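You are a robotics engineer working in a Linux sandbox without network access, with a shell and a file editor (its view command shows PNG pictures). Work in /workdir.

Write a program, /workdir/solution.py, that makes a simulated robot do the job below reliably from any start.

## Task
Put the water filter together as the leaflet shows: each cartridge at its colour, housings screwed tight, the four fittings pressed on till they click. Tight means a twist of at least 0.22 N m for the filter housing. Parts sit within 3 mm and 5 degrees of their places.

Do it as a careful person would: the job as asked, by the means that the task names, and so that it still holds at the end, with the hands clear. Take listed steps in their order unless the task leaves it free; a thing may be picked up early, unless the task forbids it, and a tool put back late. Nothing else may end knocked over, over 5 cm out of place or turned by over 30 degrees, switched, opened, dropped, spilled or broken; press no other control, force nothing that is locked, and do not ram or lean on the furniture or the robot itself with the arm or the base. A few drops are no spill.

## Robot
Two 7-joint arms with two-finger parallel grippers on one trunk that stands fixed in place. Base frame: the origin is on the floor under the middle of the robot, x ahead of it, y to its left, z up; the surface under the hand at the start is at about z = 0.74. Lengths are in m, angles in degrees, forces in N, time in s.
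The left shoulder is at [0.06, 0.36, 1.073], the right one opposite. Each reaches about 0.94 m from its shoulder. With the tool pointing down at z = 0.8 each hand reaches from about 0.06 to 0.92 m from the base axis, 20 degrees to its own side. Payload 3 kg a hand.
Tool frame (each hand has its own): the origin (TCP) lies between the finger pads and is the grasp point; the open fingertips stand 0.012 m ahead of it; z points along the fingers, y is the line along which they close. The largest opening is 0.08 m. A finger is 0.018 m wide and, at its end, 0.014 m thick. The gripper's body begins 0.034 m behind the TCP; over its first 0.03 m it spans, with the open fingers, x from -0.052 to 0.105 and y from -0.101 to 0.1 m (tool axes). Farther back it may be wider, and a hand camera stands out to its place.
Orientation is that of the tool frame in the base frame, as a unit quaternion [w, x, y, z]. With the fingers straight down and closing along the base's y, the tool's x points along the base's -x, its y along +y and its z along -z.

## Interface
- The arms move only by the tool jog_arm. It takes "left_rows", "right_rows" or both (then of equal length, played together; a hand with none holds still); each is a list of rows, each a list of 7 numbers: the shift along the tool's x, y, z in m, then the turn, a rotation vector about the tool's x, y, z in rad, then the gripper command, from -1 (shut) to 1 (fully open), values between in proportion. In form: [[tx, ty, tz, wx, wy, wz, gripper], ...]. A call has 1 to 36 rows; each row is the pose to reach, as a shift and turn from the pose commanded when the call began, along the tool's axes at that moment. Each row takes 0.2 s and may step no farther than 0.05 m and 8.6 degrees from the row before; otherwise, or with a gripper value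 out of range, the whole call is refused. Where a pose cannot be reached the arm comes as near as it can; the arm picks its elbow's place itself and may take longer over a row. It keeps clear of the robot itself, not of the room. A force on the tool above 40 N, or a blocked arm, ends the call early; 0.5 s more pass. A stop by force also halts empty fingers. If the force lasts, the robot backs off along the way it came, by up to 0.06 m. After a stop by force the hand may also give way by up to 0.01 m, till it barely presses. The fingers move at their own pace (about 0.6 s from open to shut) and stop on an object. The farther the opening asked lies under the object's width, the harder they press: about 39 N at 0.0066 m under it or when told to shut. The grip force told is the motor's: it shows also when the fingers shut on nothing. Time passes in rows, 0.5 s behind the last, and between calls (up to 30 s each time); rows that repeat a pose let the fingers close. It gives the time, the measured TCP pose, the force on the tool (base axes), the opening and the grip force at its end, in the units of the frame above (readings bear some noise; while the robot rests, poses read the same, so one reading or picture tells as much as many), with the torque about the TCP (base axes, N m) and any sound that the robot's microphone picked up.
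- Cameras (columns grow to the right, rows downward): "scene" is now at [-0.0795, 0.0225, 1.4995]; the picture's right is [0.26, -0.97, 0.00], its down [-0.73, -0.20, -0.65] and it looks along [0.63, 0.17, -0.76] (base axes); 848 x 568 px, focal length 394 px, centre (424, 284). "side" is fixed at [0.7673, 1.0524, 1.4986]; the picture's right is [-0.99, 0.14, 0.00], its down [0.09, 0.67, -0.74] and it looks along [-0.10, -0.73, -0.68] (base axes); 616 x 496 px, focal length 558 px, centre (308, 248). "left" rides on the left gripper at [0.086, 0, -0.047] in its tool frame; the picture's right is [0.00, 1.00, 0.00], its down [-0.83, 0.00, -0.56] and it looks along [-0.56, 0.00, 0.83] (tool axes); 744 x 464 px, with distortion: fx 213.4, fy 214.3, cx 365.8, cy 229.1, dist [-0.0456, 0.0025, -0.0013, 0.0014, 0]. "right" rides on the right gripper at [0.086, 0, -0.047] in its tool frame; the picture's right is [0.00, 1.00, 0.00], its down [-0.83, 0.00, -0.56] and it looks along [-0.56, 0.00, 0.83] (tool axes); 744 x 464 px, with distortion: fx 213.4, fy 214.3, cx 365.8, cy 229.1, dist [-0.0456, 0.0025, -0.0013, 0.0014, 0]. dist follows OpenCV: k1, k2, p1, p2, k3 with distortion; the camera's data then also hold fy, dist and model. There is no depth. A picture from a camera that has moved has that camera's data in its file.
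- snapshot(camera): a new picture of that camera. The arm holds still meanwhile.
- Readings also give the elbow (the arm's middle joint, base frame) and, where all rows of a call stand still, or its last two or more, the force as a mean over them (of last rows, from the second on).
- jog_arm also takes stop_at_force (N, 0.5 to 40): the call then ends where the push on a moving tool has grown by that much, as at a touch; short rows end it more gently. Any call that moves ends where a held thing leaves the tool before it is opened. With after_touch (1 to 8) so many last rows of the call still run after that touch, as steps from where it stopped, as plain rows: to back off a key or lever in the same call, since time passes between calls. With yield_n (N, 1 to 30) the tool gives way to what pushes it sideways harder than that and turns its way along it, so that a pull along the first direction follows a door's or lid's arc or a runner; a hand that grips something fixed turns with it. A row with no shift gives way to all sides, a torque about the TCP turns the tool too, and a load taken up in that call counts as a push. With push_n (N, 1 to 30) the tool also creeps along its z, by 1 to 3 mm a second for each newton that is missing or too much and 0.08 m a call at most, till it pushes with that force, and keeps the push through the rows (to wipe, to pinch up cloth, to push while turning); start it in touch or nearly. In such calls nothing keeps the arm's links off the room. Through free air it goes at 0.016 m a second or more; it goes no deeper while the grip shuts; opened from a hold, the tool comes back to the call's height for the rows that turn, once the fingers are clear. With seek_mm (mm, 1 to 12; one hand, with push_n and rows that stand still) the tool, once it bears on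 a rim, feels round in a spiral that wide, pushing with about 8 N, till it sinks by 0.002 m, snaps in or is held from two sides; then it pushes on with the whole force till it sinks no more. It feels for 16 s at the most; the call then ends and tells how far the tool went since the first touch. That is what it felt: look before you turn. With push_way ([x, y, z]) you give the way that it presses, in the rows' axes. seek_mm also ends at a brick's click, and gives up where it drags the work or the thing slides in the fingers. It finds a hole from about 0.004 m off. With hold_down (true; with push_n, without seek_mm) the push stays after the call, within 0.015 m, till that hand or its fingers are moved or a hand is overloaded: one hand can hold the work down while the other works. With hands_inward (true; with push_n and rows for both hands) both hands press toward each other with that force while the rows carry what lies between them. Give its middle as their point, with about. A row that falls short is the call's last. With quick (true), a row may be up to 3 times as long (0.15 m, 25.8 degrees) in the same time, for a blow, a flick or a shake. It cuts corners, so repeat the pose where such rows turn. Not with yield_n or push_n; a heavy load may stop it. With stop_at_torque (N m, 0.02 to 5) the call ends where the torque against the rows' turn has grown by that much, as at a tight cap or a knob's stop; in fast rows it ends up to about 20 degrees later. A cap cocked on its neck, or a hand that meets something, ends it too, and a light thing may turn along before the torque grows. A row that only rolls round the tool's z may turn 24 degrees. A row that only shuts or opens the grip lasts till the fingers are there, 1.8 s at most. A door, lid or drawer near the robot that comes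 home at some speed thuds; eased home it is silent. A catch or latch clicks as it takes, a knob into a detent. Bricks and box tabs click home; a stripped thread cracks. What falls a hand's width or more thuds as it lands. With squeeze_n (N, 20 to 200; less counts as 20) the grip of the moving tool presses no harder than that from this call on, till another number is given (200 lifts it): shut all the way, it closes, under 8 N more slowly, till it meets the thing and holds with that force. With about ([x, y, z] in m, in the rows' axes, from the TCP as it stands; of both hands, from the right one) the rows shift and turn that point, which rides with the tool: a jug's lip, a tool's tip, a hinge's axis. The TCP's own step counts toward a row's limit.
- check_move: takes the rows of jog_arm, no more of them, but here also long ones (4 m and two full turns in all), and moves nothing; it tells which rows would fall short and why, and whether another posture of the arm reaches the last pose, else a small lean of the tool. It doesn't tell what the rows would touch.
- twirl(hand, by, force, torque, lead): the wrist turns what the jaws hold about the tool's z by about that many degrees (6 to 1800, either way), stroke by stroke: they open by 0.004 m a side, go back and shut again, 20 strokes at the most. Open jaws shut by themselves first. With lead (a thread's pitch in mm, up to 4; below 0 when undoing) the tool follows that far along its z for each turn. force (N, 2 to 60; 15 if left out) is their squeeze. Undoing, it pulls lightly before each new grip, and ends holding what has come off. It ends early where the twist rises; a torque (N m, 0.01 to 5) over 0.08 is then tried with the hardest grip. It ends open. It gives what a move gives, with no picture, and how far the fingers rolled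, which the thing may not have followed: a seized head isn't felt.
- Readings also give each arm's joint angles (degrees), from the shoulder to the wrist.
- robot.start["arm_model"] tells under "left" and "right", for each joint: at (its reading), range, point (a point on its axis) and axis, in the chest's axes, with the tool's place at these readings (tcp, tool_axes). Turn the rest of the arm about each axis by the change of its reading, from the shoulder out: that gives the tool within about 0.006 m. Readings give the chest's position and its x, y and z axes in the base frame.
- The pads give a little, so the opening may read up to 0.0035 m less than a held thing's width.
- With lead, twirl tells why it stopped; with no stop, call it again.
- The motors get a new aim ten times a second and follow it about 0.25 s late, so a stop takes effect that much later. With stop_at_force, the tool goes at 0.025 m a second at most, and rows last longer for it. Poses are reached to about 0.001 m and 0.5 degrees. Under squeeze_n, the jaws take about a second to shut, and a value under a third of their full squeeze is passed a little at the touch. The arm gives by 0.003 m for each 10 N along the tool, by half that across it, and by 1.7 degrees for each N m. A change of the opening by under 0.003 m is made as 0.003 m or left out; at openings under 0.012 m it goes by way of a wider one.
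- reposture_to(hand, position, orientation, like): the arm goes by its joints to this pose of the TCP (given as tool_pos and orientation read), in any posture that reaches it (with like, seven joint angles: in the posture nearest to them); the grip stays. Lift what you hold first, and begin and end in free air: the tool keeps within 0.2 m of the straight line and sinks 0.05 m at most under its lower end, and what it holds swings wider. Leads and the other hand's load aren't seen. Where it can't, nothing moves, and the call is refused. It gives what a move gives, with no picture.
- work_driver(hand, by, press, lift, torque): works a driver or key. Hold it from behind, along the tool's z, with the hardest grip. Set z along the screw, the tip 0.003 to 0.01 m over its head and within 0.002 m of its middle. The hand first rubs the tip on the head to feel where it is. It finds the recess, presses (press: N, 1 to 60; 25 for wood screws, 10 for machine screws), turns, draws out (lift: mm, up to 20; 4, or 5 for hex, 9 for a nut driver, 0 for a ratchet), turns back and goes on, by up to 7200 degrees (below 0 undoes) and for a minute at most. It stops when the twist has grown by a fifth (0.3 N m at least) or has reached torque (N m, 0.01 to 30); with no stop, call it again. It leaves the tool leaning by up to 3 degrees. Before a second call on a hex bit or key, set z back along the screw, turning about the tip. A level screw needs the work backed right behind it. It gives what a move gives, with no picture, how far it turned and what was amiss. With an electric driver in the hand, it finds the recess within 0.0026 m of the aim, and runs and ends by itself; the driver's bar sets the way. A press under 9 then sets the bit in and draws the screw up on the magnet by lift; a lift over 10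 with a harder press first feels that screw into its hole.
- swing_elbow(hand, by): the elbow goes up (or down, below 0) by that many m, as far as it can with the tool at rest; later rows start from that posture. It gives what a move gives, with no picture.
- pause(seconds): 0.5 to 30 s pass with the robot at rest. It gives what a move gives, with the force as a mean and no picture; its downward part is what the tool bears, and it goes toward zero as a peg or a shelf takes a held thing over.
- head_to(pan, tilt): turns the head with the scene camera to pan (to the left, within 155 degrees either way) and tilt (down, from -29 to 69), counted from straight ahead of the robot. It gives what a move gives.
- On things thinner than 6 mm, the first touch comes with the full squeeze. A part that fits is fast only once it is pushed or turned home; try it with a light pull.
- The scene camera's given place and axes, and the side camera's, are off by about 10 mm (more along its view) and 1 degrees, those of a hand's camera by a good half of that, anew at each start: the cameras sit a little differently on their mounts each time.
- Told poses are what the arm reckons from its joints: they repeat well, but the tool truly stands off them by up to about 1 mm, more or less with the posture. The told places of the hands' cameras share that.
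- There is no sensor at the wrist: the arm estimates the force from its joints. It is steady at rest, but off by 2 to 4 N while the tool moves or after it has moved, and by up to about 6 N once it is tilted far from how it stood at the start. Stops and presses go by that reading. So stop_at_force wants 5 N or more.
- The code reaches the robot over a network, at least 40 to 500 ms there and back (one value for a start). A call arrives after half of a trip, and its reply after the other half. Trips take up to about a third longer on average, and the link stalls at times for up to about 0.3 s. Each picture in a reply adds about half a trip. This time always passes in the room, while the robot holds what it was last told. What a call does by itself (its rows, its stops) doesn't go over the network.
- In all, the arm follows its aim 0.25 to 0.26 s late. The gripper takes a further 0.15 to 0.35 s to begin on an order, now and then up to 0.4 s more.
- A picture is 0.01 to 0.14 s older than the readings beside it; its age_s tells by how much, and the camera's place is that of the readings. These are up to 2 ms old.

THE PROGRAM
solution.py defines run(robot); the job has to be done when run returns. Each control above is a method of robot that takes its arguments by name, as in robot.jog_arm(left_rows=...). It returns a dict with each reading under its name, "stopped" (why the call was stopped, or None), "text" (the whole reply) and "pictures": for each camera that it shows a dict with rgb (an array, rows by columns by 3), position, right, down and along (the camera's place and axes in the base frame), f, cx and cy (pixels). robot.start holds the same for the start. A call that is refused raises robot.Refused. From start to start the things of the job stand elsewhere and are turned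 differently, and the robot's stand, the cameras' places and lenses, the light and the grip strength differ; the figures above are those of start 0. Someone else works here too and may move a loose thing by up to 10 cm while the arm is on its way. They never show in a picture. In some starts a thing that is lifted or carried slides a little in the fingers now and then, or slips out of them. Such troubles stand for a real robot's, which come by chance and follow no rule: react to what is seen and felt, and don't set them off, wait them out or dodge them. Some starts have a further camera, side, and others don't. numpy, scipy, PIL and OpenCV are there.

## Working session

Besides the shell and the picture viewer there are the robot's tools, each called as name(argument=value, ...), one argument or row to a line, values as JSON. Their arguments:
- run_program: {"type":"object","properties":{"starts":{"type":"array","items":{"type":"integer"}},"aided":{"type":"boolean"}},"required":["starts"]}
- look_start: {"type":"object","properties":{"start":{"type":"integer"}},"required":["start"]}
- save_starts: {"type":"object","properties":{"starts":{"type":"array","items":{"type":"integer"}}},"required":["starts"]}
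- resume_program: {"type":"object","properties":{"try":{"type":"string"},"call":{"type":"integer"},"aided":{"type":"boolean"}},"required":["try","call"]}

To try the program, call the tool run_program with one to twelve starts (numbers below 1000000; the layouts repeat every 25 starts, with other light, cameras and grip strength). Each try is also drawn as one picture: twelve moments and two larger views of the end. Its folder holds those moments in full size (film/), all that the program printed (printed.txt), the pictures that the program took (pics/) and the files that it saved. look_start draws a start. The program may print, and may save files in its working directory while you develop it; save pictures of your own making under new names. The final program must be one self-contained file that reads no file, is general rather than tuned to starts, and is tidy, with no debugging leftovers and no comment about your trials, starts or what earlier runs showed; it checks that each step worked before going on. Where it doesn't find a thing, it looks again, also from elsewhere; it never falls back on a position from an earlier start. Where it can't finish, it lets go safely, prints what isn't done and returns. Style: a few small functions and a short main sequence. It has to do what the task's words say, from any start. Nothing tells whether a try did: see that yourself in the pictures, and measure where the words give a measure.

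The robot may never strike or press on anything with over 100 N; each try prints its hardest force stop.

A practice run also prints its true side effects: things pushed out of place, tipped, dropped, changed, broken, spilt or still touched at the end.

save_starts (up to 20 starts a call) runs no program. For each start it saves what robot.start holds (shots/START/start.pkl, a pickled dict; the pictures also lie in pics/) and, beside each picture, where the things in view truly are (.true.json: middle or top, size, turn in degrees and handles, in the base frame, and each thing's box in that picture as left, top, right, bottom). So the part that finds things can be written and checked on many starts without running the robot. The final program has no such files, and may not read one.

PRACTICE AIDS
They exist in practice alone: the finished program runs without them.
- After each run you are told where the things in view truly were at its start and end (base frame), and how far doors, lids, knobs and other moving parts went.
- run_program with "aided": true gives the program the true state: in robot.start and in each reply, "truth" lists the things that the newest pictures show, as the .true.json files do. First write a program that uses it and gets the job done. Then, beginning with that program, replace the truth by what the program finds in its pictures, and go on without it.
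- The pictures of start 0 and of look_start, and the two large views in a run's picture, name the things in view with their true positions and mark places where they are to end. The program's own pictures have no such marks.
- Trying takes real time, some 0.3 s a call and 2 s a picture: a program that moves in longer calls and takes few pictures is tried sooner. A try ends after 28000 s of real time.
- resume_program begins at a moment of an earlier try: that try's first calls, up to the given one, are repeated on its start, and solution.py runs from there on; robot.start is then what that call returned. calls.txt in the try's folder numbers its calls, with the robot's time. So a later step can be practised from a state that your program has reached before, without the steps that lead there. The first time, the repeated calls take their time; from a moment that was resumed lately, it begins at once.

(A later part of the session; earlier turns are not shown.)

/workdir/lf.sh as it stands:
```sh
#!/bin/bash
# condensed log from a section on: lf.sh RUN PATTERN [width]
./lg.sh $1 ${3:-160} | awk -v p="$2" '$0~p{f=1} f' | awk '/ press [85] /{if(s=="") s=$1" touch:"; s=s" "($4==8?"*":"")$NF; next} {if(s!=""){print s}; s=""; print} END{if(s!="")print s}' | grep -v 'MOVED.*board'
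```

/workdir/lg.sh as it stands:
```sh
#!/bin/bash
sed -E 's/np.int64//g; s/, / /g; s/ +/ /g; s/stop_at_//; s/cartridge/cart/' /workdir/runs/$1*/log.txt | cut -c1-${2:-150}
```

```bash
cd /workdir; f(){ ./lf.sh 050_start$1 "===== $2" 135 | grep -v "base ok\|sight board\|spout False\|HUNT\|TROUBLE.*emul\|found\|sight .* NONE" | sed -n "$3p"; echo; }; f 78 stopper 5,16; f 86 stopper 5,24; f 82 knob 5,34
```

```text
 741 1359 taken 0.0167 0.0167 dz -0.3
 745 1366 load ok ([0.45] 'err [0.4 0.1 0.4] tilt 1') 0.0167 
 748 1370 load ok ([0.61] 'err [0.1 0.6 -0.4] tilt 0') 0.0167 
 750 1374 DROPPED at [0.736 0.424 0.832]
 756 1383 MOVED drain stopper [0.736 0.423 0.789] 117.0 0 from [0.736 0.423 0.816]
 775 1416 sight stopper NO [0.7744 0.3914 0.7564 144 -44 -61] [0.09 -0.0 0.0] err [27.8 -24.0 -29.1] tilt 0
 785 1434 sight stopper NO [0.7619 0.3935 0.7444 80 -74 13] [0.2 -0.0 -0.0] err [28.1 -16.6 -41.1] tilt 0
 807 1477 sight stopper ok [0.7207 0.4338 0.7916 320 40 58] [0.31 0.3 0.21] err [-4.9 3.5 7.0] tilt 0
 807 1477 plan [0.0 90.0 -0.008 0.0 0.014 0.027 90.0 6.0] pick [-125.0 31.0] [0.6413 0.4505 0.7646 90 -90 0] 16s
 810 1498 sight stopper NO [0.7207 0.4338 0.7916 320 40 58] [0.17] err [-4.9 3.5 7.0] tilt 0
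 823 1521 sight stopper NO [0.9740 0.7385 0.7864 160 -26 -70] [0.0 0.73 0.0] err [225.7 319.9 0.9] tilt 0
 839 1553 sight stopper NO [0.7587 0.4053 0.7392 0 0 0] [0.34 0.0 -0.0] err [22.7 -17.7 -36.3] tilt 0

 660 1072 taken 0.0165 0.0165 dz -0.3
 663 1078 DROPPED at [0.672 0.483 0.798]
 669 1086 MOVED drain stopper [0.737 0.477 0.749] -170.0 90 from [0.719 0.549 0.762]
 682 1104 sight stopper ok [0.7340 0.4907 0.7485 280 89 16] [0.62 0.66 0.54] err [-0.6 0.4 -0.5] tilt 90
 682 1104 NUDGE [0.763 0.474 0.758 -70.0 0.0] [-0.042 0.0] 21s
 692 1155 MOVED filter base [0.632 0.287 0.765] -128.0 0 from [0.641 0.29 0.765]
 692 1155 MOVED housing seal [0.635 0.29 0.776] -130.0 0 from [0.644 0.293 0.776]
 692 1155 MOVED sediment cart [0.69 0.359 0.819] -171.0 0 from [0.702 0.36 0.819]
 692 1155 MOVED housing seal [0.69 0.359 0.776] -71.0 0 from [0.701 0.36 0.776]
 692 1155 MOVED carbon cart [0.636 0.289 0.819] 127.0 1 from [0.644 0.292 0.819]
 692 1155 MOVED housing seal [0.581 0.221 0.776] -110.0 0 from [0.587 0.226 0.776]
 692 1155 MOVED mineral cart [0.581 0.221 0.819] -174.0 0 from [0.587 0.227 0.819]
 692 1155 MOVED filter housing [0.634 0.29 0.832] -14.0 0 from [0.643 0.293 0.832]
 692 1155 MOVED filter housing [0.58 0.221 0.832] 80.0 0 from [0.586 0.227 0.832]
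 692 1155 MOVED filter housing [0.689 0.359 0.832] 97.0 0 from [0.701 0.36 0.832]
 692 1155 MOVED drain stopper [0.689 0.468 0.749] 21.0 90 from [0.737 0.477 0.749]
 702 1170 sight stopper ok [0.6840 0.4803 0.7485 288 84 33] [0.64 0.6 0.64] err [-0.1 -0.3 -0.5] tilt 90
 702 1170 plan [0.0 90.0 -0.008 0.0 0.026 0.016 0.0 3.0] pick [-69.0 0.0] [0.6043 0.4206 0.7646 90 -90 0] 17s
 705 1194 sight stopper ok [0.6833 0.4804 0.7485 288 84 33] [0.63] err [-0.8 -0.1 -0.5] tilt 90
 707 1195 sight stopper ok [0.6834 0.4797 0.7485 288 84 33] [0.55] err [-0.7 -0.9 -0.5] tilt 90

 921 1725 sight knob ok [0.6666 0.4983 0.7485 0 0 0] [0.68] err [-0.4 1.3 -0.0] tilt 0
 921 1725 plan [0.0 -20.0 0.0 0.0 0.018 0.024 0.0 0.0] pick [-30.0 -20.0] False 1s
 923 1728 sight knob ok [0.6665 0.4983 0.7485 0 0 0] [0.67] err [-0.5 1.3 -0.0] tilt 0
 925 1729 sight knob ok [0.6661 0.4986 0.7485 0 0 0] [0.77] err [-0.9 1.6 -0.0] tilt 0
 930 1737 taken 0.0239 0.0239 dz 0.2
 931 1742 !! {} ['heard: thud'] [0.47 0.266 0.862] [-0.2 1.8 0.8] 0.0356
 932 1743 DROPPED at [0.47 0.266 0.862]
 937 1750 MOVED tap knob [0.335 0.105 0.752] -144.0 88 from [0.666 0.498 0.758]
 950 1769 sight knob ok [0.3402 0.0975 0.7522 136 -73 -53] [0.63 0.57 0.49] err [-0.4 0.1 0.2] tilt 88
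 950 1769 plan [180.0 -90.0 -0.005 0.0 0.017 0.024 0.0 3.0] pick [-54.0 -0.0] [0.6283 0.4129 0.7680 90 -90 0] 15s
 953 1792 sight knob ok [0.3401 0.0972 0.7522 136 -73 -53] [0.6] err [-0.6 -0.2 0.2] tilt 88
 955 1793 sight knob ok [0.3405 0.0973 0.7522 136 -73 -53] [0.63] err [-0.1 -0.1 0.2] tilt 88
 960 1801 taken 0.0238 0.0238 dz 0.5
 965 1809 load ok ([0.58] 'err [1.3 2.0 0.0] tilt 88') 0.0238 
967 touch: *2.4
 969 1816 UNTWIST [-134.5 -44.8 127.3 118.3 52.7 44.5 -130.8]
 972 1824 now [-15.1 -27.9 2.0 139.4 0.8 68.4 -13.8] [0.451 0.45 1.12 -0.229 -0.0]
 975 1828 MOVED tap knob [0.627 0.421 0.77] -180.0 88 from [0.627 0.421 0.796]
 984 1842 sight knob ok [0.6273 0.4122 0.7680 88 -90 3] [0.42 0.73 0.65] err [0.5 0.7 -2.0] tilt 88
 984 1842 plan [0.0 40.0 -0.005 0.0 0.017 0.024 0.0 3.0] pick [88.0 -50.0] False 15s
 988 1869 sight knob ok [0.6265 0.4122 0.7680 88 -90 3] [0.5] err [-0.2 0.7 -2.0] tilt 88
 990 1870 sight knob ok [0.6273 0.4125 0.7680 88 -90 3] [0.38] err [0.5 1.0 -2.0] tilt 88
 995 1878 taken 0.0239 0.0239 dz 0.4
 999 1885 load ok ([0.33] 'err [1.7 1.4 0.4] tilt 178') 0.0239 
1002 1888 load ok ([0.15] 'err [1.8 1.8 0.3] tilt 178') 0.0239 
1004 touch: *14.1 14.1 14.1 14.2 14.1 14.1 14.0 14.0 14.3 14.4 14.3 14.1 14.1
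1041 1941 felt NOTHING
1045 1945 load ok ([0.29] 'err [2.1 1.6 -0.3] tilt 180') 0.0239 
1048 1948 TROUBLE <run_path>.Trouble: it sits askew in the hand
1054 touch: *0.4
```

```bash
cd /workdir && wc -l src/* && cat src/a_arm.py
```

```text
  165 src/a_arm.py
  155 src/b2_parts.py
  248 src/b_vision.py
  332 src/c_plan.py
  269 src/d_find.py
  354 src/e_steps.py
 1523 total
"""Assembles the water filter with the left arm and its hand camera.

A pose is [x, y, z, azimuth, pitch]: the camera faces along the azimuth and the
fingers lean that way by the pitch, so the jaws always close level.
"""
import contextlib
import copy
import itertools
from dataclasses import dataclass

import cv2
import numpy as np
from scipy.linalg import block_diag
from scipy.ndimage import gaussian_filter1d
from scipy.spatial.transform import Rotation

UP = np.array([0.0, 0.0, 1.0])
EASY_POINT, EASY_JOINTS = [0.45, 0.45, 1.12], [0, 0, 0, 120, 0, 60, 0]


class Trouble(Exception):
    """A step did not work."""


class NoRoom(Trouble):
    """No grip fits where a part is."""


# ---------------------------------------------------------------- the arm

def unit(vector):
    return vector / (np.linalg.norm(vector, axis=-1, keepdims=True) + 1e-12)


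def turned(vector):
    return Rotation.from_rotvec(vector).as_matrix()


def heading(degrees):
    angle = np.radians(degrees)
    return np.stack([np.cos(angle), np.sin(angle), 0 * angle], -1)


def bearing(vector):
    return np.degrees(np.arctan2(vector[..., 1], vector[..., 0]))


def wrapped(degrees, middle=0):
    return (degrees - middle + 180) % 360 - 180 + middle


def tool_axes(pose):
    ahead, side, pitch = heading(pose[..., 3]), heading(pose[..., 3] + 90), np.radians(pose[..., 4:])
    along = ahead * np.sin(pitch) - UP * np.cos(pitch)
    return np.stack([np.cross(side, along), side, along], -1)


def pose_of(position, axes):
    azimuth = bearing(axes[..., 1]) - 90
    pitch = np.degrees(np.arctan2((axes[..., 2] * heading(azimuth)).sum(-1), -axes[..., 2, 2]))
    return np.concatenate([position, np.stack([azimuth, pitch], -1)], -1)


def lifted(pose, height):
    return pose + np.array([0, 0, height, 0, 0])


class Arm:
    """One arm. Rows count from the commanded pose, so that is tracked as `aim`."""

    def __init__(self, robot, side):
        self.robot, self.side, self.clicked = robot, side, False
        self.shoulder = np.array([0.06, 0.36 if side == "left" else -0.36, 1.073])
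        self.read(robot.start)
        self.aim, self.aim_axes, self.jaws = self.position, self.axes, 1.0

    def read(self, reply):
        w, x, y, z = reply[self.side + "_orientation"]
        self.axes = Rotation.from_quat([x, y, z, w]).as_matrix()
        self.position = np.array(reply[self.side + "_tool_pos"])
        self.width, self.joints = reply[self.side + "_gripper_width"], reply[self.side + "_joint angles"]
        self.stopped, self.short = reply.get("stopped") or "", "out of reach" in reply.get("text", "")
        for line in reply.get("text", "").splitlines():
            if line.startswith("heard") and ("snap" in line or "pop" in line):
                self.clicked = line.rfind("snap") > line.rfind("pop")

    def unwound(self, pose):
        """The same pose, with the azimuth counted in the wrist's range."""
        middle = bearing(pose[:3] - self.shoulder) - 45
        return np.array([*pose[:3], wrapped(pose[3], middle), pose[4]])

    @property
    def pose(self):
        return self.unwound(pose_of(self.aim, self.aim_axes))

    def row(self, pose):
        turn = Rotation.from_matrix(self.aim_axes.T @ tool_axes(pose)).as_rotvec()
        return [*map(float, (pose[:3] - self.aim) @ self.aim_axes), *map(float, turn), self.jaws]

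    def play(self, poses, **options):
        """One call. The aim then follows the reading, by half where they nearly agree."""
        rows = {self.side + "_rows": [self.row(pose) for pose in poses]}
        try:
            self.read(self.robot.jog_arm(**rows, **options))
        except self.robot.Refused as refusal:
            raise Trouble(refusal) from None
        goal, axes = poses[-1][:3], tool_axes(poses[-1])
        miss, tilt = self.position - goal, Rotation.from_matrix(self.axes @ axes.T).as_rotvec()
        self.short &= bool(np.linalg.norm(miss) > 0.004 or np.linalg.norm(tilt) > 0.05)
        share = 1.0 if self.short or self.stopped or np.linalg.norm(miss) > 0.0012 else 0.5
        if self.stopped and "stop_at_force" in options and np.linalg.norm(miss[:2]) < 0.004:
            miss, tilt = miss * UP, 0 * tilt  # a descent that ends at a touch stays aimed along its line
        self.aim, self.aim_axes = goal + share * miss, turned(share * tilt) @ axes

    def move(self, *goals, speed=0.18, spin=38, **options):
        """Goes through poses in straight lines; False if it was stopped or fell short."""
        way = np.array([self.pose, *map(self.unwound, goals)])
        steps = np.abs(np.diff(way, axis=0))
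        times = np.cumsum([0, *np.maximum(np.linalg.norm(steps[:, :3], axis=1) / speed, steps[:, 3:].sum(1) / spin)])
        ticks = np.linspace(0, times[-1], int(times[-1] / 0.2) + 2)[1:]
        poses = [*np.transpose([np.interp(ticks, times, column) for column in way.T]), way[-1]]
        while poses:
            count = 20 if len(poses) > 22 else 22
            self.play(poses[:count], **options)
            if self.stopped or self.short:
                return False
            poses = poses[count:]
        return True

    def go(self, *goals, roughly=False, **options):
        if not self.move(*goals, **options) and (self.stopped or not roughly):
            raise Trouble(self.stopped or "it is out of reach")

    def untwist(self):
        """Brings joints that have wound up back to an easy posture, high over the table."""
        self.go(np.r_[self.aim[:2], 1.08, self.pose[3:]], roughly=True)
        self.go(np.r_[EASY_POINT, self.pose[3:]], roughly=True)
        with contextlib.suppress(self.robot.Refused):
            self.read(self.robot.reposture_to(hand=self.side, position=EASY_POINT, orientation=[0, 0, 1, 0], like=EASY_JOINTS))
            self.aim, self.aim_axes = self.position, self.axes

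    def grip(self, width, **options):
        self.jaws = float(np.clip(width / 0.04 - 1, -1, 1))
        self.play([self.pose], **options)
        return self.width


def box_points(*spans):
    """Points on the faces of a box, at most 12 mm apart."""
    points = np.array(list(itertools.product(*[np.linspace(a, b, int(abs(b - a) / 0.012) + 2) for a, b in spans])))
    return points[((points == points.min(0)) | (points == points.max(0))).any(1)]


def finger_points(width):
    half = np.vstack([box_points((-0.009, 0.009), (width / 2, width / 2 + 0.014), (-0.01, 0.012)),
                      box_points((-0.01, 0.01), (width / 2 + 0.015, width / 2 + 0.026), (-0.034, -0.02))])
    return np.vstack([half, half * [1, -1, 1]])


BODY = np.vstack([box_points((-0.021, 0.021), (-0.101, 0.101), (-0.07, -0.034)),
                  box_points((-0.03, 0.03), (-0.101, 0.101), (-0.11, -0.10)),
                  box_points((-0.052, -0.025), (-0.017, 0.017), (-0.08, -0.043)),
                  box_points((0.072, 0.107), (-0.015, 0.015), (-0.08, -0.04)),
                  box_points((0.02, 0.08), (-0.015, 0.015), (-0.07, -0.06))])
```

```bash
cd /workdir && cat src/c_plan.py
```

```text
# ---------------------------------------------------------------- what is known

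TABLE = 0.74
PEDESTAL = 0.016  # the height of the discs that the seals are laid out on


@dataclass(eq=False)
class Part:
    kind: Kind
    place: np.ndarray = None  # where it was last seen or left
    home: np.ndarray = None  # where it was laid out
    seat: list = None
    lost: bool = False
    touched: bool = False
    fitted: bool = False  # it sits in its seat
    done: bool = False


@dataclass
class Load:
    """The part in the hand, with its origin and axes in the tool's frame and the width of the grip."""
    part: Part
    origin: np.ndarray
    axes: np.ndarray
    width: float

    def place(self, arm):
        axes = arm.axes @ self.axes
        tilt = Rotation.align_vectors([axes[:, 2]], [UP])[0]
        yaw = bearing(tilt.inv().apply(axes[:, 0]))
        return np.array([*arm.position + arm.axes @ self.origin, yaw, *tilt.as_rotvec(degrees=True)[:2]])

    def pose_for(self, place):
        pose = pose_of(place[:3], place_axes(place) @ self.axes.T)
        return pose - [*tool_axes(pose) @ self.origin, 0, 0]


class Job:
    """The arm, its camera and the scene. `bench` is the base's first place, which tells where the leaflets stand."""

    def __init__(self, robot):
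        self.robot, self.arm, self.mount = robot, Arm(robot, "left"), np.zeros(6)
        self.parts, self.table = [Part(kind) for kind, _ in sum(LEAFLET, [])], TABLE
        self.base = self.bench = self.load = None
        self.board = Part(BOARD)

    def look(self):
        return View(self.robot.snapshot(camera="left")["pictures"]["left"], self.arm, self.mount)

    def over_base(self, pose):
        return np.array([*placed(np.array(pose[:3]), self.base), self.base[3] + pose[3], pose[4]])

    def seat(self, part):
        return np.array([*self.over_base([*part.seat, 0]), 0])

    def free_seats(self, part):
        taken = [other.seat for other in self.parts if other is not part]
        return [seat for kind, seat in sum(LEAFLET, []) if kind is part.kind and seat not in taken]

    def target(self, part):
        """Where the hand lets a part go: a seal is laid on top of its collar."""
        return self.seat(part) + [0, 0, SEAL.entry * (part.kind is SEAL), 0, 0, 0]

    def holder(self, kind):
        return placed(np.array([FITTINGS[kind], 0, 0]), self.board.place)

    def socket(self, part):
        """Where a fitting can stand between two grips: the spout loose in its port, others in the stopper's holder."""
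        return placed(np.r_[OUTLET, 0.002], self.base) if part.kind is SPOUT else self.holder(STOPPER)

    def loose(self, but=None):
        return [part for part in self.parts
                if part is not but and part.place is not None and not (part.fitted or part.lost)]

    def posts(self, but):
        """Upright cylinders (x, y, radius, top) round the base, the boards and all parts but one."""
        posts = posts_of(BASE, self.base)
        for x, y in {(x, y) for _, (x, y, _, _) in sum(LEAFLET, [])} - {but and tuple(but.seat[:2])}:
            posts.append((*placed(np.array([x, y, 0]), self.base)[:2], 0.0105 if y else 0.027, self.base[2] + 0.015))
        for part in self.parts:
            if part.kind.rest and part.home is not None:
                posts.append((*part.home[:2], 0.042, self.table + 0.008))
                posts += [(*part.home[:2], 0.0285, self.table + PEDESTAL)] * (part.touched and part.kind is SEAL)
                posts += [(*part.home[:2], 0.0105, self.table + 0.022)] * part.kind.stemmed
            if part.fitted:
                posts += posts_of(part.kind, self.seat(part))
        return posts + [post for part in self.loose(but) for post in posts_of(part.kind, part.place)]


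def posts_of(kind, place):
    lean = abs(np.sin(np.radians(tilt_of(place))))
    return [(x, y, radius, z + radius * lean) for offset, radius, top in kind.posts for x, y, z in
            placed(np.linspace([offset, 0, top], [offset, 0, 0], 1 + int(lean * top / 0.008)), place)]


# ---------------------------------------------------------------- planning

AZIMUTHS = np.arange(-180, 180, 10)
RELEASE = 0.005  # how much the jaws open to let a part go
PINCH = 0.008  # how far ahead of the TCP a part turns between the pads
LINK = 0.053  # radius of the wrist's links
UPPER_ARM, FOREARM = 0.3266, 0.3928


def hand_at(poses, points):
    return poses[:, None, :3] + points @ tool_axes(poses).swapaxes(1, 2)


def links_at(arm, poses):
    """Points in the last links of the arm: first the wrist, last the forearm, which bulges to one side."""
    along, tcp = tool_axes(poses)[:, :, 2], poses[:, :3]
    flange = tcp - 0.207 * along
    side = unit(np.cross(arm.shoulder - flange, along))
    wrist = flange + 0.088 * np.cross(along, side)
    forearm = wrist + 0.11 * unit(arm.shoulder - wrist)
    return np.stack([wrist, flange, tcp - 0.14 * along, wrist + 0.085 * side, forearm, forearm + 0.075 * side], 1)


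def wrist_bends(arm, poses, wrists):
    """The sine of how far the hand bends down from the forearm; the wrist hardly bends the other way."""
    line = wrists - arm.shoulder
    span = np.linalg.norm(line, axis=1, keepdims=True)
    slope = np.arccos(np.minimum((span ** 2 + FOREARM ** 2 - UPPER_ARM ** 2) / (2 * span * FOREARM), 1))
    under = unit(np.cross(line, np.cross(line, UP))) * np.cos(slope) - unit(line) * np.sin(slope)
    return (tool_axes(poses)[:, :, 2] * under).sum(1)


def clearance(job, points, posts):
    """Least distance of each set of points from the table and from upright cylinders."""
    least = (points[..., 2] - job.table).min(-1)
    for x, y, radius, top in posts:
        out, over = np.hypot(points[..., 0] - x, points[..., 1] - y) - radius, points[..., 2] - top
        distance = np.where((out > 0) & (over > 0), np.hypot(out, over), np.maximum(out, over))
        least = np.minimum(least, distance.min(-1))
    return least


def leaflet_costs(job, poses):
    """Keeps the hand off the leaflets behind the base: one stands upright, the one at the inlet end leans back."""
    points = np.concatenate([poses[:, None, :3], hand_at(poses, BODY[::3]), links_at(job.arm, poses)], 1)
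    x, y, z = np.moveaxis((points - job.bench[:3]) @ place_axes(job.bench), -1, 0)
    room = np.maximum(y + 0.1 - 0.06 * np.abs(x) + 0.7 * z * (x > 0.05), z - 0.235)
    room[:, -6:] -= LINK
    return np.maximum(np.minimum(room[:, 0] - 0.042, 0.02) - room.min(1), 0) ** 2 * 1e4


def pose_costs(job, poses, part, width):
    """How awkward each pose is with this part: little room, little reach to spare, much lean."""
    shoulder, links = job.arm.shoulder, links_at(job.arm, poses)
    posts = [post for post in job.posts(part) if np.linalg.norm(post[:2] - poses[0, :2]) < 0.35]
    room = np.minimum.reduce([clearance(job, hand_at(poses, BODY), posts), clearance(job, links, posts) - LINK,
                              2.5 * clearance(job, hand_at(poses, finger_points(width)), posts) + 0.004])
    spare = UPPER_ARM + FOREARM - np.linalg.norm(links[:, 0] - shoulder, axis=1)
    bend, lean = wrist_bends(job.arm, poses, links[:, 0]), np.abs(poses[:, 4])
    roll = np.abs(wrapped(poses[:, 3] - bearing(poses[:, :3] - shoulder) + 45))
    costs = (np.maximum(0.025 - room, 0) ** 2 * 2e4 + np.maximum(0.02 - spare, 0) * 100 + np.maximum(0.2 - bend, 0) * 100
             + leaflet_costs(job, poses) + lean / 25 + roll / 200 + np.maximum(roll - 120, 0) / 10)
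    return np.where((room > 0.002) & (spare > 0.001) & (bend > -0.15) & (roll + lean / 2 < 160), costs, np.inf)


def in_hand(grip):
    """The origin and the axes that a part has in the tool's frame with a grip."""
    axes = (tool_axes(np.r_[0, 0, 0, grip[:2]]) @ turned(UP * np.radians(grip[6]))).T
    return -axes @ grip[2:5], axes


def grasp_poses(places, grip):
    """The poses for a grip on a part at these places, and by how much the level jaws miss its slant."""
    axes, hand = place_axes(places), in_hand(grip)[1].T
    poses = pose_of(places[..., :3] + axes @ (grip[2:5] + PINCH * hand[:, 2]), axes @ hand)
    poses[..., :3] -= PINCH * tool_axes(poses)[..., 2]
    return poses, np.abs(axes[..., 2, :] @ hand[:, 1])


def grip_costs(job, part, place, play, swings=(0,)):
    """The cost of each grip on a part at a place, and by how much the part counts as turned for it."""
    kind = part.kind
    turns = np.array(swings) if kind.keyed else AZIMUTHS + bearing(place[4:]) - place[3]
    places = np.array([kind.spun(place, turn) if turn else place for turn in turns])
    costs = np.full((len(kind.all_grips), len(turns)), np.inf)
    for row, grip in zip(costs, kind.all_grips):
        poses, slant = grasp_poses(places, grip)
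        fair = (slant < 0.35) & (np.abs(poses[:, 4]) < 60)
        if fair.any():
            row[fair] = pose_costs(job, poses[fair], part, grip[5] + play) + 100 * slant[fair] ** 2 + grip[7]
            row += 1500 * (poses[:, 2].max() - poses[:, 2]) * (kind is SEAL)  # a tipped ring is freest at its top
    costs += kind.keyed * np.abs(turns) / 10
    return costs.min(1), turns[costs.argmin(1)]


def spare_places(job, part):
    """Where a part can be set down to be gripped anew: in a socket, or where a seal or a housing was."""
    kind, lying, posts = part.kind, tilt_of(part.place) > 45, job.posts(part)
    places = [np.r_[job.socket(part), yaw, 0, 0] for yaw in (AZIMUTHS if kind.keyed else [0]) if kind.stemmed]
    for other in job.parts:
        if other.touched and other.kind in (SEAL, HOUSING):
            level = job.table + PEDESTAL * (other.kind is SEAL)
            for posture in kind.resting([level], [0] * (not kind.stemmed) + [90] * bool(lying), 30):
                place = posture + [*other.home[:2], 0, 0, 0, 0]
                if clearance(job, kind.cloud(place) * [1, 1, 0] + UP * (level + 0.004), posts) > 0.003:
                    places.append(place)
    return places


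def handier_end(job, part):
    """The ends of a lying cartridge are alike; gives its place with the one on top that is easier to take."""
    place = part.place
    other = np.r_[placed(0.09 * UP, place), 0, place[4:] * (1 - 180 / tilt_of(place))]
    return min([place, other], key=lambda end: grip_costs(job, part, end, part.kind.play)[0][:len(part.kind.grips)].min())


@dataclass
class Plan:
    grip: np.ndarray
    pick_turn: float
    spot: np.ndarray  # where the part goes; None for its seat
    put_turn: float

    def pick(self, part):
        return grasp_poses(part.kind.spun(part.place, self.pick_turn), self.grip)[0]

    def put(self, job, part):
        place = job.target(part) if self.spot is None else self.spot
        if self.spot is not None and part.kind.stemmed and upright(place):
            place = np.r_[job.socket(part), place[3:]]
        return place + [0, 0, 0, self.put_turn, 0, 0]


def plan(job, part):
    """Chooses the grip, and where the part goes with it: to its seat, or to a place on the way there."""
    kind = part.kind
    if kind in CARTRIDGES.values() and not upright(part.place):
        part.place = handier_end(job, part)
    swings = range(-20, 21, 5) if kind is SPOUT and upright(part.place) else [0]  # the jaws turn it as they shut
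    pick, pick_turns = grip_costs(job, part, part.place, kind.play, swings)
    if kind is SEAL and tilt_of(part.place) < 10 and np.isfinite(pick[0]):
        pick[1:] = np.inf
    puts, spots = [grip_costs(job, part, job.target(part), RELEASE)], [None]
    if kind is SPOUT:
        puts[0][0][len(kind.grips):] = np.inf  # it is pressed on by its top
    if (pick + puts[0][0]).min() > 14 and kind is not SEAL:
        spots += spare_places(job, part)
        puts += [grip_costs(job, part, spot, kind.play) for spot in spots[1:]]
    put, put_turns = np.swapaxes(puts, 0, 1)
    onward = np.r_[0, np.full(len(spots) - 1, np.inf)]
    for _ in range(2):
        onward = np.minimum(onward, 6 + (put + (put + onward[:, None]).min(0)).min(1))
    costs = pick + put + onward[:, None]
    spot, grip = np.unravel_index(costs.argmin(), costs.shape)
    if np.isinf(costs.min()):
        raise NoRoom("the hand finds no room")
    return Plan(kind.all_grips[grip], pick_turns[grip], spots[spot], put_turns[spot, grip])


def shift_cost(job, part, shift):
    """How awkward it is to shift a lying part: things in its way, little room or reach there, the table's edge."""
    posts, cloud = job.posts(part), part.kind.cloud(part.place)
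    moved, middle = (cloud + np.outer([0.5, 1], shift)[:, None]).reshape(-1, 1, 3), cloud.mean(0) + shift
    return (min(grip_costs(job, part, part.place + [*shift, 0, 0, 0], part.kind.play)[0].min(), 30)
            - 3000 * np.minimum(clearance(job, moved + 0.002 * UP, posts), 0).mean()
            - 500 * clearance(job, moved * [1, 1, 0] + (job.table + 0.03) * UP, posts).mean()
            + 400 * max(np.linalg.norm((middle - job.arm.shoulder)[:2]) - 0.7, 0)
            + 400 * max((middle - job.bench[:3]) @ heading(job.bench[3] + 90) - 0.15, 0))


def plan_nudge(job, part):
    """The first and last pose of the shut fingertips, which push a lying part from behind or draw it by its top."""
    cloud, strokes = part.kind.cloud(part.place), []
    crest, floor = cloud[cloud[:, 2] > cloud[:, 2].max() - 0.002].mean(0), cloud[:, 2].min()
    hands = np.array([[0, 0, 0, azimuth, pitch] for azimuth in AZIMUTHS for pitch in LEANS[::2]], float)
    hands[:, :3] -= 0.012 * tool_axes(hands)[:, :, 2]
    for way in heading(AZIMUTHS[::3]):
        behind = np.r_[(crest - way * (((crest - cloud) @ way).max() + 0.016))[:2], floor + 0.006]
        cost, shift = shift_cost(job, part, 0.035 * way), np.r_[0.042 * way, 0, 0]
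        on_top = 30 if floor > job.table + 0.004 else 4  # a board would come along
        for tip, extra in ((behind, 0), (crest - 0.005 * way - 0.002 * UP, on_top)):
            poses = hands + [*tip, 0, 0]
            costs = sum(pose_costs(job, ends, part, 0) for ends in (poses, poses + shift)) / 2 + np.abs(poses[:, 4]) / 8
            strokes.append((cost + extra + costs.min(), poses[costs.argmin()], shift))
    cost, pose, shift = min(strokes, key=lambda stroke: stroke[0])
    if np.isinf(cost):
        raise Trouble("the fingertips find no room")
    return pose, pose + shift


def safe_heights(job, way):
    """The least height of each pose: a load is carried low, an empty hand goes over everything."""
    load, points = job.load, np.vstack([BODY[::2], finger_points(job.arm.width)])
    if not load:
        return way[:, 2] + job.table + 0.15 - hand_at(way, points)[..., 2].min(1)
    points = hand_at(way, np.vstack([points, load.origin + load.part.kind.cloud(np.zeros(6)) @ load.axes.T]))
    girth = np.r_[np.zeros(points.shape[1]), [LINK] * 6]
    x, y, z = np.moveaxis(np.concatenate([points, links_at(job.arm, way)], 1), -1, 0)
    ground = np.full(z.shape, job.table + 0.004)
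    for post_x, post_y, radius, top in job.posts(load.part):
        ground[(np.hypot(x - post_x, y - post_y) < radius + girth + 0.012) & (ground < top)] = top
    gap = 0.02 if load.part.kind.rest else 0.04  # a tall part may slide far down in the jaws
    return way[:, 2] + (ground + gap + girth - z).max(1)


def course(job, start, goal, *bends):
    """Poses from start to goal that pass over all that stands on the way, and the cost of going there."""
    corners = np.array([start[:2], *bends, goal[:2]])
    marks = np.cumsum([0, *np.linalg.norm(np.diff(corners, axis=0), axis=1) + 1e-6])
    length = marks[-1] + 0.002 * np.abs(goal - start)[3:].sum()
    shares = np.linspace(0, 1, int(length / 0.01) + 2)
    way = start + shares[:, None] * (goal - start)
    way[:, :2] = np.transpose([np.interp(shares * marks[-1], marks, column) for column in corners.T])
    heights = safe_heights(job, way)
    heights[[0, -1]] = np.maximum(heights[[0, -1]], [start[2], goal[2]])
    way[:, 2] = (heights - 2 * length * np.abs(shares - shares[:, None])).max(1)
    worry = leaflet_costs(job, way).mean() if job.bench is not None else 0
    return way, length * (way[:, 2].mean() - job.table + 0.01 * worry)


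def travel(job, goal):
    """Goes to a pose, round or over whatever stands on the way."""
    arm = job.arm
    if not job.load and np.abs(arm.joints[:5:2]).max() > 110:
        arm.untwist()
    start, goal = arm.pose, arm.unwound(goal)
    pace = dict(speed=0.1, spin=30, roughly=True) if job.load else dict(roughly=True)
    if np.abs(goal - start) @ [1, 1, 0, 0.002, 0.002] > 0.02:
        detours = [] if job.bench is None else [start[:2] + 0.1 * heading(job.bench[3] + turn)[:2] for turn in range(0, 181, 30)]
        way, _ = min([course(job, start, goal)] + [course(job, start, goal, bend) for bend in detours], key=lambda pair: pair[1])
        if way[0, 2] > start[2] + 0.002:
            arm.go(way[0], **pace)
        arm.go(*way, **pace)
    if np.abs(goal - arm.pose).max() > 0.0005:
        arm.go(goal, **pace)
```

```bash
cd /workdir && cat src/d_find.py
```

```text
# ---------------------------------------------------------------- finding things

MOUNT_SPREAD = np.array([0.008] * 3 + [0.012] * 3)
OVERVIEWS = np.array([[0.58, 0.36, 1.06, 0, 0], [0.5, 0.2, 1.1, -45, 0], [0.6, 0.5, 1.1, -60, 10]])
# Poses in the base's frame.
CALIBRATION = [(-0.05, 0.03, 0.146, 0, -10), (0.05, 0.03, 0.146, -180, -10), (0, -0.02, 0.146, -90, 10)]
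LOOKOUTS = [(0, 0.1, 0.2, -90, 0), (-0.28, 0.06, 0.21, -90, 0), (0.26, 0.11, 0.2, -90, -5), (0.26, 0.03, 0.2, -30, 10),
            (0.2, 0.22, 0.2, -60, -10), (-0.1, 0.2, 0.2, -120, -10), (-0.25, 0.05, 0.24, -160, 0)]


def uncovered(job, view, but=None):
    """A picture without the fingers, the load and the fitted parts, but for those under one seat."""
    clouds = [part.kind.cloud(job.seat(part)) for part in job.parts if part.fitted and part.seat[:2] != but]
    return view.without(view.fingers + clouds + ([job.load.part.kind.cloud(job.load.place(job.arm))] if job.load else []))


def search_base(job, view, middle, reach):
    postures = BASE.standing(UP * (job.table + BASE.rest), range(0, 360, 3))
    for place in search([view], BASE, grid(middle, reach, BASE.grain), postures):
        return place if support([view], BASE.shape, place, BASE.grain)[0] > BASE.least else None


def find_base(job):
    """Looks for the base from high up."""
    for pose in OVERVIEWS:
        travel(job, pose)
        view = job.look()
        view = view.without(view.fingers)
        place = search_base(job, view, pose, 0.45)
        if place is not None:
            job.base = place
            return view
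    raise Trouble("the base is not in sight")


def calibrate(job):
    """Fits the hand camera's mount and the base's place together, from several sides."""
    for _ in range(3):
        job.mount[:] = 0
        views = [find_base(job)]
        for pose in CALIBRATION:
            travel(job, job.over_base(pose))
            views.append(uncovered(job, job.look()))
            job.base = refine(views, BASE.shape, job.base, [0.02, 0.02, 0.002, 3, 0, 0], (14, 10, 6, 3, 2, 1.5), MOUNT_SPREAD)
        if abs(job.base[2] - BASE.rest - TABLE) < 0.003:
            job.base[2] = TABLE + BASE.rest
        job.base = refine(views, BASE.shape, job.base, [0.02, 0.02, 0, 3, 0, 0], (2, 1.5, 1.5), MOUNT_SPREAD)
        job.bench, job.table = job.base, job.base[2] - BASE.rest
        if min(support([view], BASE.shape, job.base)[0] for view in views) > 0.25:
            return views
    raise Trouble("the pictures of the base do not agree")


def sight_base(job, view):
    """Follows the base in a new picture; False if it has moved by more than a little or is not in view."""
    def fit(guess, spread):
        place = refine([view], BASE.shape, guess, spread * np.array([1, 1, 0, 300, 0, 0]), (8, 5, 3, 2, 1.5, 1.5))
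        return support([view], BASE.shape, place, least_seen=0.3)[0], place

    known, view = job.base, uncovered(job, view)
    score, place = fit(known, 0.001)
    guess = search_base(job, view, known, 0.15) if score < 0.22 else None
    if guess is not None:
        score, place = max((score, place), fit(guess, 0.01), key=lambda pair: pair[0])
    if score >= 0.22:
        job.base = place
        return np.linalg.norm((place - known)[:4] * [1, 1, 1, 0.003]) < 0.008
    if not job.load:
        view = uncovered(job, find_base(job))
        job.base = refine([view], BASE.shape, job.base, [0.01, 0.01, 0, 3, 0, 0], (6, 3, 2, 1.5))
    return bool(job.load) and score > 0.1  # from close by, the parts on it hide most of it


def match(job, kind, views, guess, any_posture=False):
    """Fits a part near a guess; gives how well the pictures bear it out, and its place."""
    shape, views = kind.shape_at(guess), [view.without(view.fingers) for view in views]
    freedom = np.array([0.004, 0.004, 0.004, 8 * kind.keyed, 8, 8])
    level = freedom * [1, 1, 0, 1, 0, 0]
    place = refine(views, shape, guess, freedom if any_posture else level, (6, 4, 2, 1.5, 1.5))
    if not any_posture:
        return max(support([view], shape, place)[0] for view in views) * possible(job, kind, place), place
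    flat = settled(job, kind, place)
    places = [place] + ([] if flat is None else [refine(views, shape, flat, level, (2, 1.5))])
    scores = np.median([support([view], shape, places) for view in views], 0)
    best = -1 if scores[-1] > scores[0] - 0.075 else 0
    return scores[best] * possible(job, kind, places[best]), places[best]


def settled(job, kind, place):
    """The place at which a part stands or lies flat on a surface, if it nearly does."""
    tilt = 90 * round(tilt_of(place) / 90)
    flat = np.r_[place[:4], tilt * unit(place[4:])]
    flat[:3] += kind.cloud(place).mean(0) - kind.cloud(flat).mean(0)
    gap = min(kind.cloud(flat)[:, 2].min() - job.table - np.array([0, BOARD.rest, PEDESTAL, BASE.rest]), key=abs)
    if abs(gap) < 0.004 and abs(tilt - tilt_of(place)) < (3 if kind is SEAL else 10):
        return flat - [0, 0, gap, 0, 0, 0]


def possible(job, kind, place):
    """Whether a part at this place stays out of the table and the base."""
    x, y, z = ((kind.cloud(place) - job.base[:3]) @ place_axes(job.base)).T
    return (z > np.where((np.abs(x) < 0.175) & (np.abs(y) < 0.042), -0.005, -0.004 - BASE.rest)).all()


def sight(job, part, views, guesses, any_posture=False):
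    """Takes the best of some guesses as the place of a part; False if the pictures bear none out."""
    matches = [match(job, part.kind, views, guess, any_posture) for guess in guesses]
    score, place = max(matches, key=lambda pair: pair[0], default=(0, None))
    if score > part.kind.least:
        part.place, part.lost = place, False
        part.home = part.home if part.touched else place
    return score > part.kind.least


def candidates(job, part, views, middle, reach, postures):
    """The likeliest places of a part round a point, but for those that other things take up."""
    ports = [BASE.shape.rims[:, :3][BASE.shape.rims[:, 1] * sign > 0] for sign in (1, -1)] + [circle(*TAP, 0, 0.012)]
    clouds = [placed(port, job.base) for port in ports]
    clouds += [other.kind.cloud(other.place) for other in job.loose(part) if part.touched and not other.kind.rest]
    views = [uncovered(job, view, part.seat and part.seat[:2]).without(clouds) for view in views]
    spots = grid(middle, reach, part.kind.grain)
    x, y = ((spots - job.bench[:2]) @ place_axes(job.bench)[:2, :2]).T
    guesses = itertools.islice(search(views, part.kind, spots[(np.abs(x) < 0.55) & (y > -0.13)], postures), 10)
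    return [guess for guess in guesses
            if all(np.linalg.norm((guess - other.place)[:2]) > 0.02 for other in job.loose(part))][:4]


def spot(job, part, views, middle, reach, postures, any_posture=False):
    return sight(job, part, views, candidates(job, part, views, middle, reach, postures), any_posture)


def spot_laid_out(job, part, views):
    """Searches for a part as it is laid out. The elbow and the spout stand in line with the knob and the stopper."""
    kind, row = part.kind, {other.kind: other.place for other in job.loose() if not other.touched}
    if not kind.keyed:
        return spot(job, part, views, job.base, 0.55, kind.standing(UP * (job.table + kind.rest)))
    guide = STOPPER if kind is ELBOW else ELBOW
    if KNOB not in row or guide not in row:
        return False
    yaw = bearing(row[guide] - row[KNOB])
    job.board.place = BOARD.standing([*(row[guide][:3] - FITTINGS[guide] * heading(yaw))[:2], job.table + BOARD.rest], [yaw])[0]
    if kind is ELBOW:
        return spot(job, part, views, job.holder(kind), 0.004, kind.standing(UP * (job.table + kind.rest), [yaw + 90]))
    part.place = part.home = kind.standing(job.holder(kind), [yaw + 90])[0]
    part.lost = False  # it is looked at when its turn comes
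    return True


def survey(job, views):
    """Goes from lookout to lookout till all parts are found that the hand has not had yet."""
    wanted = sorted((part for part in job.parts if not part.touched), key=lambda part: part.kind.keyed)
    for part in wanted:
        part.lost = True
    for count, pose in enumerate(LOOKOUTS, 1):
        travel(job, job.over_base(pose))
        views.append(job.look())
        if count >= 3:
            wanted = [part for part in wanted if not spot_laid_out(job, part, views)]
            if not wanted:
                return
    for part in wanted:
        if not spot_laid_out(job, part, views):
            hunt(job, part)


def views_round(job, point, height, count):
    """Takes pictures of a point from several sides."""
    outward = (point[:3] - job.arm.shoulder) * [1, 1, 0]
    above, front = point[:3] - unit(outward) * max(np.linalg.norm(outward) - 0.68, 0), heading(job.bench[3] + 90)
    above += front * max(0.03, 0.06 - (above - job.bench[:3]) @ front)
    poses = np.array([[*above[:2], job.table + height, azimuth, 0] for azimuth in AZIMUTHS])
    costs = np.minimum(pose_costs(job, poses, None, job.arm.width), 1000)
    for _ in range(count):
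        pose = poses[costs.argmin()]
        costs += 30 * np.maximum(1 - np.abs(wrapped(AZIMUTHS - pose[3])) / 80, 0)
        travel(job, pose)
        yield job.look()


def inspect(job, part, guess):
    """Settles by close pictures from three sides whether a part is near a guess, and how it lies."""
    kind, middle = part.kind, part.kind.cloud(guess).mean(0)
    views = list(views_round(job, middle, 0.18, 3))
    tilts = (0, 15, 30, 45, 60, 75) if kind is SEAL else (0, 75, 90, 105)
    postures = kind.resting(job.table + np.arange(0, 0.055, 0.006), tilts, 8)
    if kind.posts[0][2] > 0.04:
        postures = postures[place_axes(postures)[:, :, 2] @ place_axes(guess)[:, 2] > 0.85]
    return spot(job, part, views, middle, 0.024, postures, any_posture=True)


def hunt(job, part):
    """Looks for a part that may lie anyhow: round where it was last, then from the lookouts."""
    def views():
        if part.place is not None:
            yield from views_round(job, part.place, 0.26, 2)
        for pose in LOOKOUTS:
            travel(job, job.over_base(pose))
            yield job.look()

    tilts = (0, 30, 55) if part.kind is SEAL else (0, 90)
    part.lost, postures = True, part.kind.resting(job.table + np.array([0, 0.017, 0.036]), tilts, 8)
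    for view in views():
        if part.kind is SPOUT and any(follow_spout(job, part, view, in_port) for in_port in (False, True)):
            return
        for guess in candidates(job, part, [view], view.eye, 0.36, postures):
            if match(job, part.kind, [view], guess)[0] > part.kind.least and inspect(job, part, guess):
                return
    raise Trouble("it is not in sight")


def follow_spout(job, part, view, in_port):
    """The spout mirrors its surroundings: its stem is placed by the holder or port, and the picture tells its yaw."""
    if not in_port:
        follow(job, job.board, view)
    turns = np.arange(-180, 180, 5)
    places = SPOUT.standing(job.socket(part) if in_port else job.holder(SPOUT), part.place[3] + turns)
    scores = support([view.without(view.fingers)], SPOUT.shape_at(places[0]), places)
    unturned = scores[np.abs(turns) <= 20].max() > max(scores.max() - 0.1, SPOUT.least)
    if scores.max() > SPOUT.least:
        part.place, part.lost = places[np.abs(turns).argmin() if unturned else scores.argmax()], False
    return scores.max() > SPOUT.least


def follow(job, part, view):
    """Finds a part again in a new picture, where it was or near there."""
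    known = part.place
    if part.kind is SPOUT and upright(known):
        return follow_spout(job, part, view, known[2] > job.base[2])
    turns = range(-40, 41, 10) if part.kind.keyed else [0]
    postures = np.array([[0, 0, known[2], known[3] + turn, *known[4:]] for turn in turns])
    seen = sight(job, part, [view], [known]) or (not part.touched and spot(job, part, [view], known, 0.13, postures))
    if not upright(known) and np.linalg.norm((part.place - known)[:3]) < 0.006:
        part.place = known  # it was measured from three sides
    return seen


def slid(place, arm, slides):
    """The place of the load after it has slid (ahead, sideways, up), pitched and rolled between the jaws."""
    ahead, side, pivot = heading(arm.pose[3]), heading(arm.pose[3] + 90), arm.position + PINCH * arm.axes[:, 2]
    turns = slides[:, 3:] @ [side, ahead]
    origins = np.einsum("nij,nj->ni", turned(np.radians(turns)), place[:3] - pivot + slides[:, :3] @ [ahead, side, UP])
    return np.c_[pivot + origins, np.full(len(slides), place[3]), place[4:] + turns[:, :2]]


def sight_load(job, view):
    """Measures how the load sits in the jaws; False if it has slid."""
    arm, load, kind = job.arm, job.load, job.load.part.kind
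    if arm.width < 0.002:
        raise Trouble("the hand is empty")
    known, spread, shape = load.place(arm), np.array(kind.slides), Shape(kind.shape.cylinders, kind.glints)
    crown = placed(np.vstack([circle(0, 0, 0.107, 0.018), circle(0, 0, 0.095, 0.02)]), known)  # it mirrors the hand
    views = [view.without([crown] if kind is HOUSING else view.fingers if kind in (SEAL, STOPPER, ELBOW, KNOB) else [])]
    steps = np.array(list(itertools.product([-1.5, 0, 1.5], [0], np.arange(-15, 4) / 3, np.arange(-12, 13) / 3,
                                            np.arange(-4, 5) * 0.75)))
    steps = np.unique(steps * (spread > 0), axis=0)
    guesses = slid(known, arm, steps * spread)
    scores = support(views, shape, guesses, 0.002, least_seen=0.4) - 0.003 * (steps ** 2).sum(1)
    places = [known] + [refine(views, shape, guess, slid(guess, arm, np.diag(spread)) - guess)
                        for guess in [known, *guesses[np.argsort(-scores)[:2]]]]
    scores = support(views, shape, places, least_seen=0.4) + [0.12, 0.03, 0, 0]
    place = places[scores.argmax()]
    if scores.max() < kind.least:
        raise Trouble("it sits askew in the hand")
    if np.linalg.norm((place - known) * [1, 1, 1, 0, 0.0005, 0.0005]) < 0.0025:
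        return True
    load.origin, load.axes = (place[:3] - arm.position) @ arm.axes, arm.axes.T @ place_axes(place)
    return False
```

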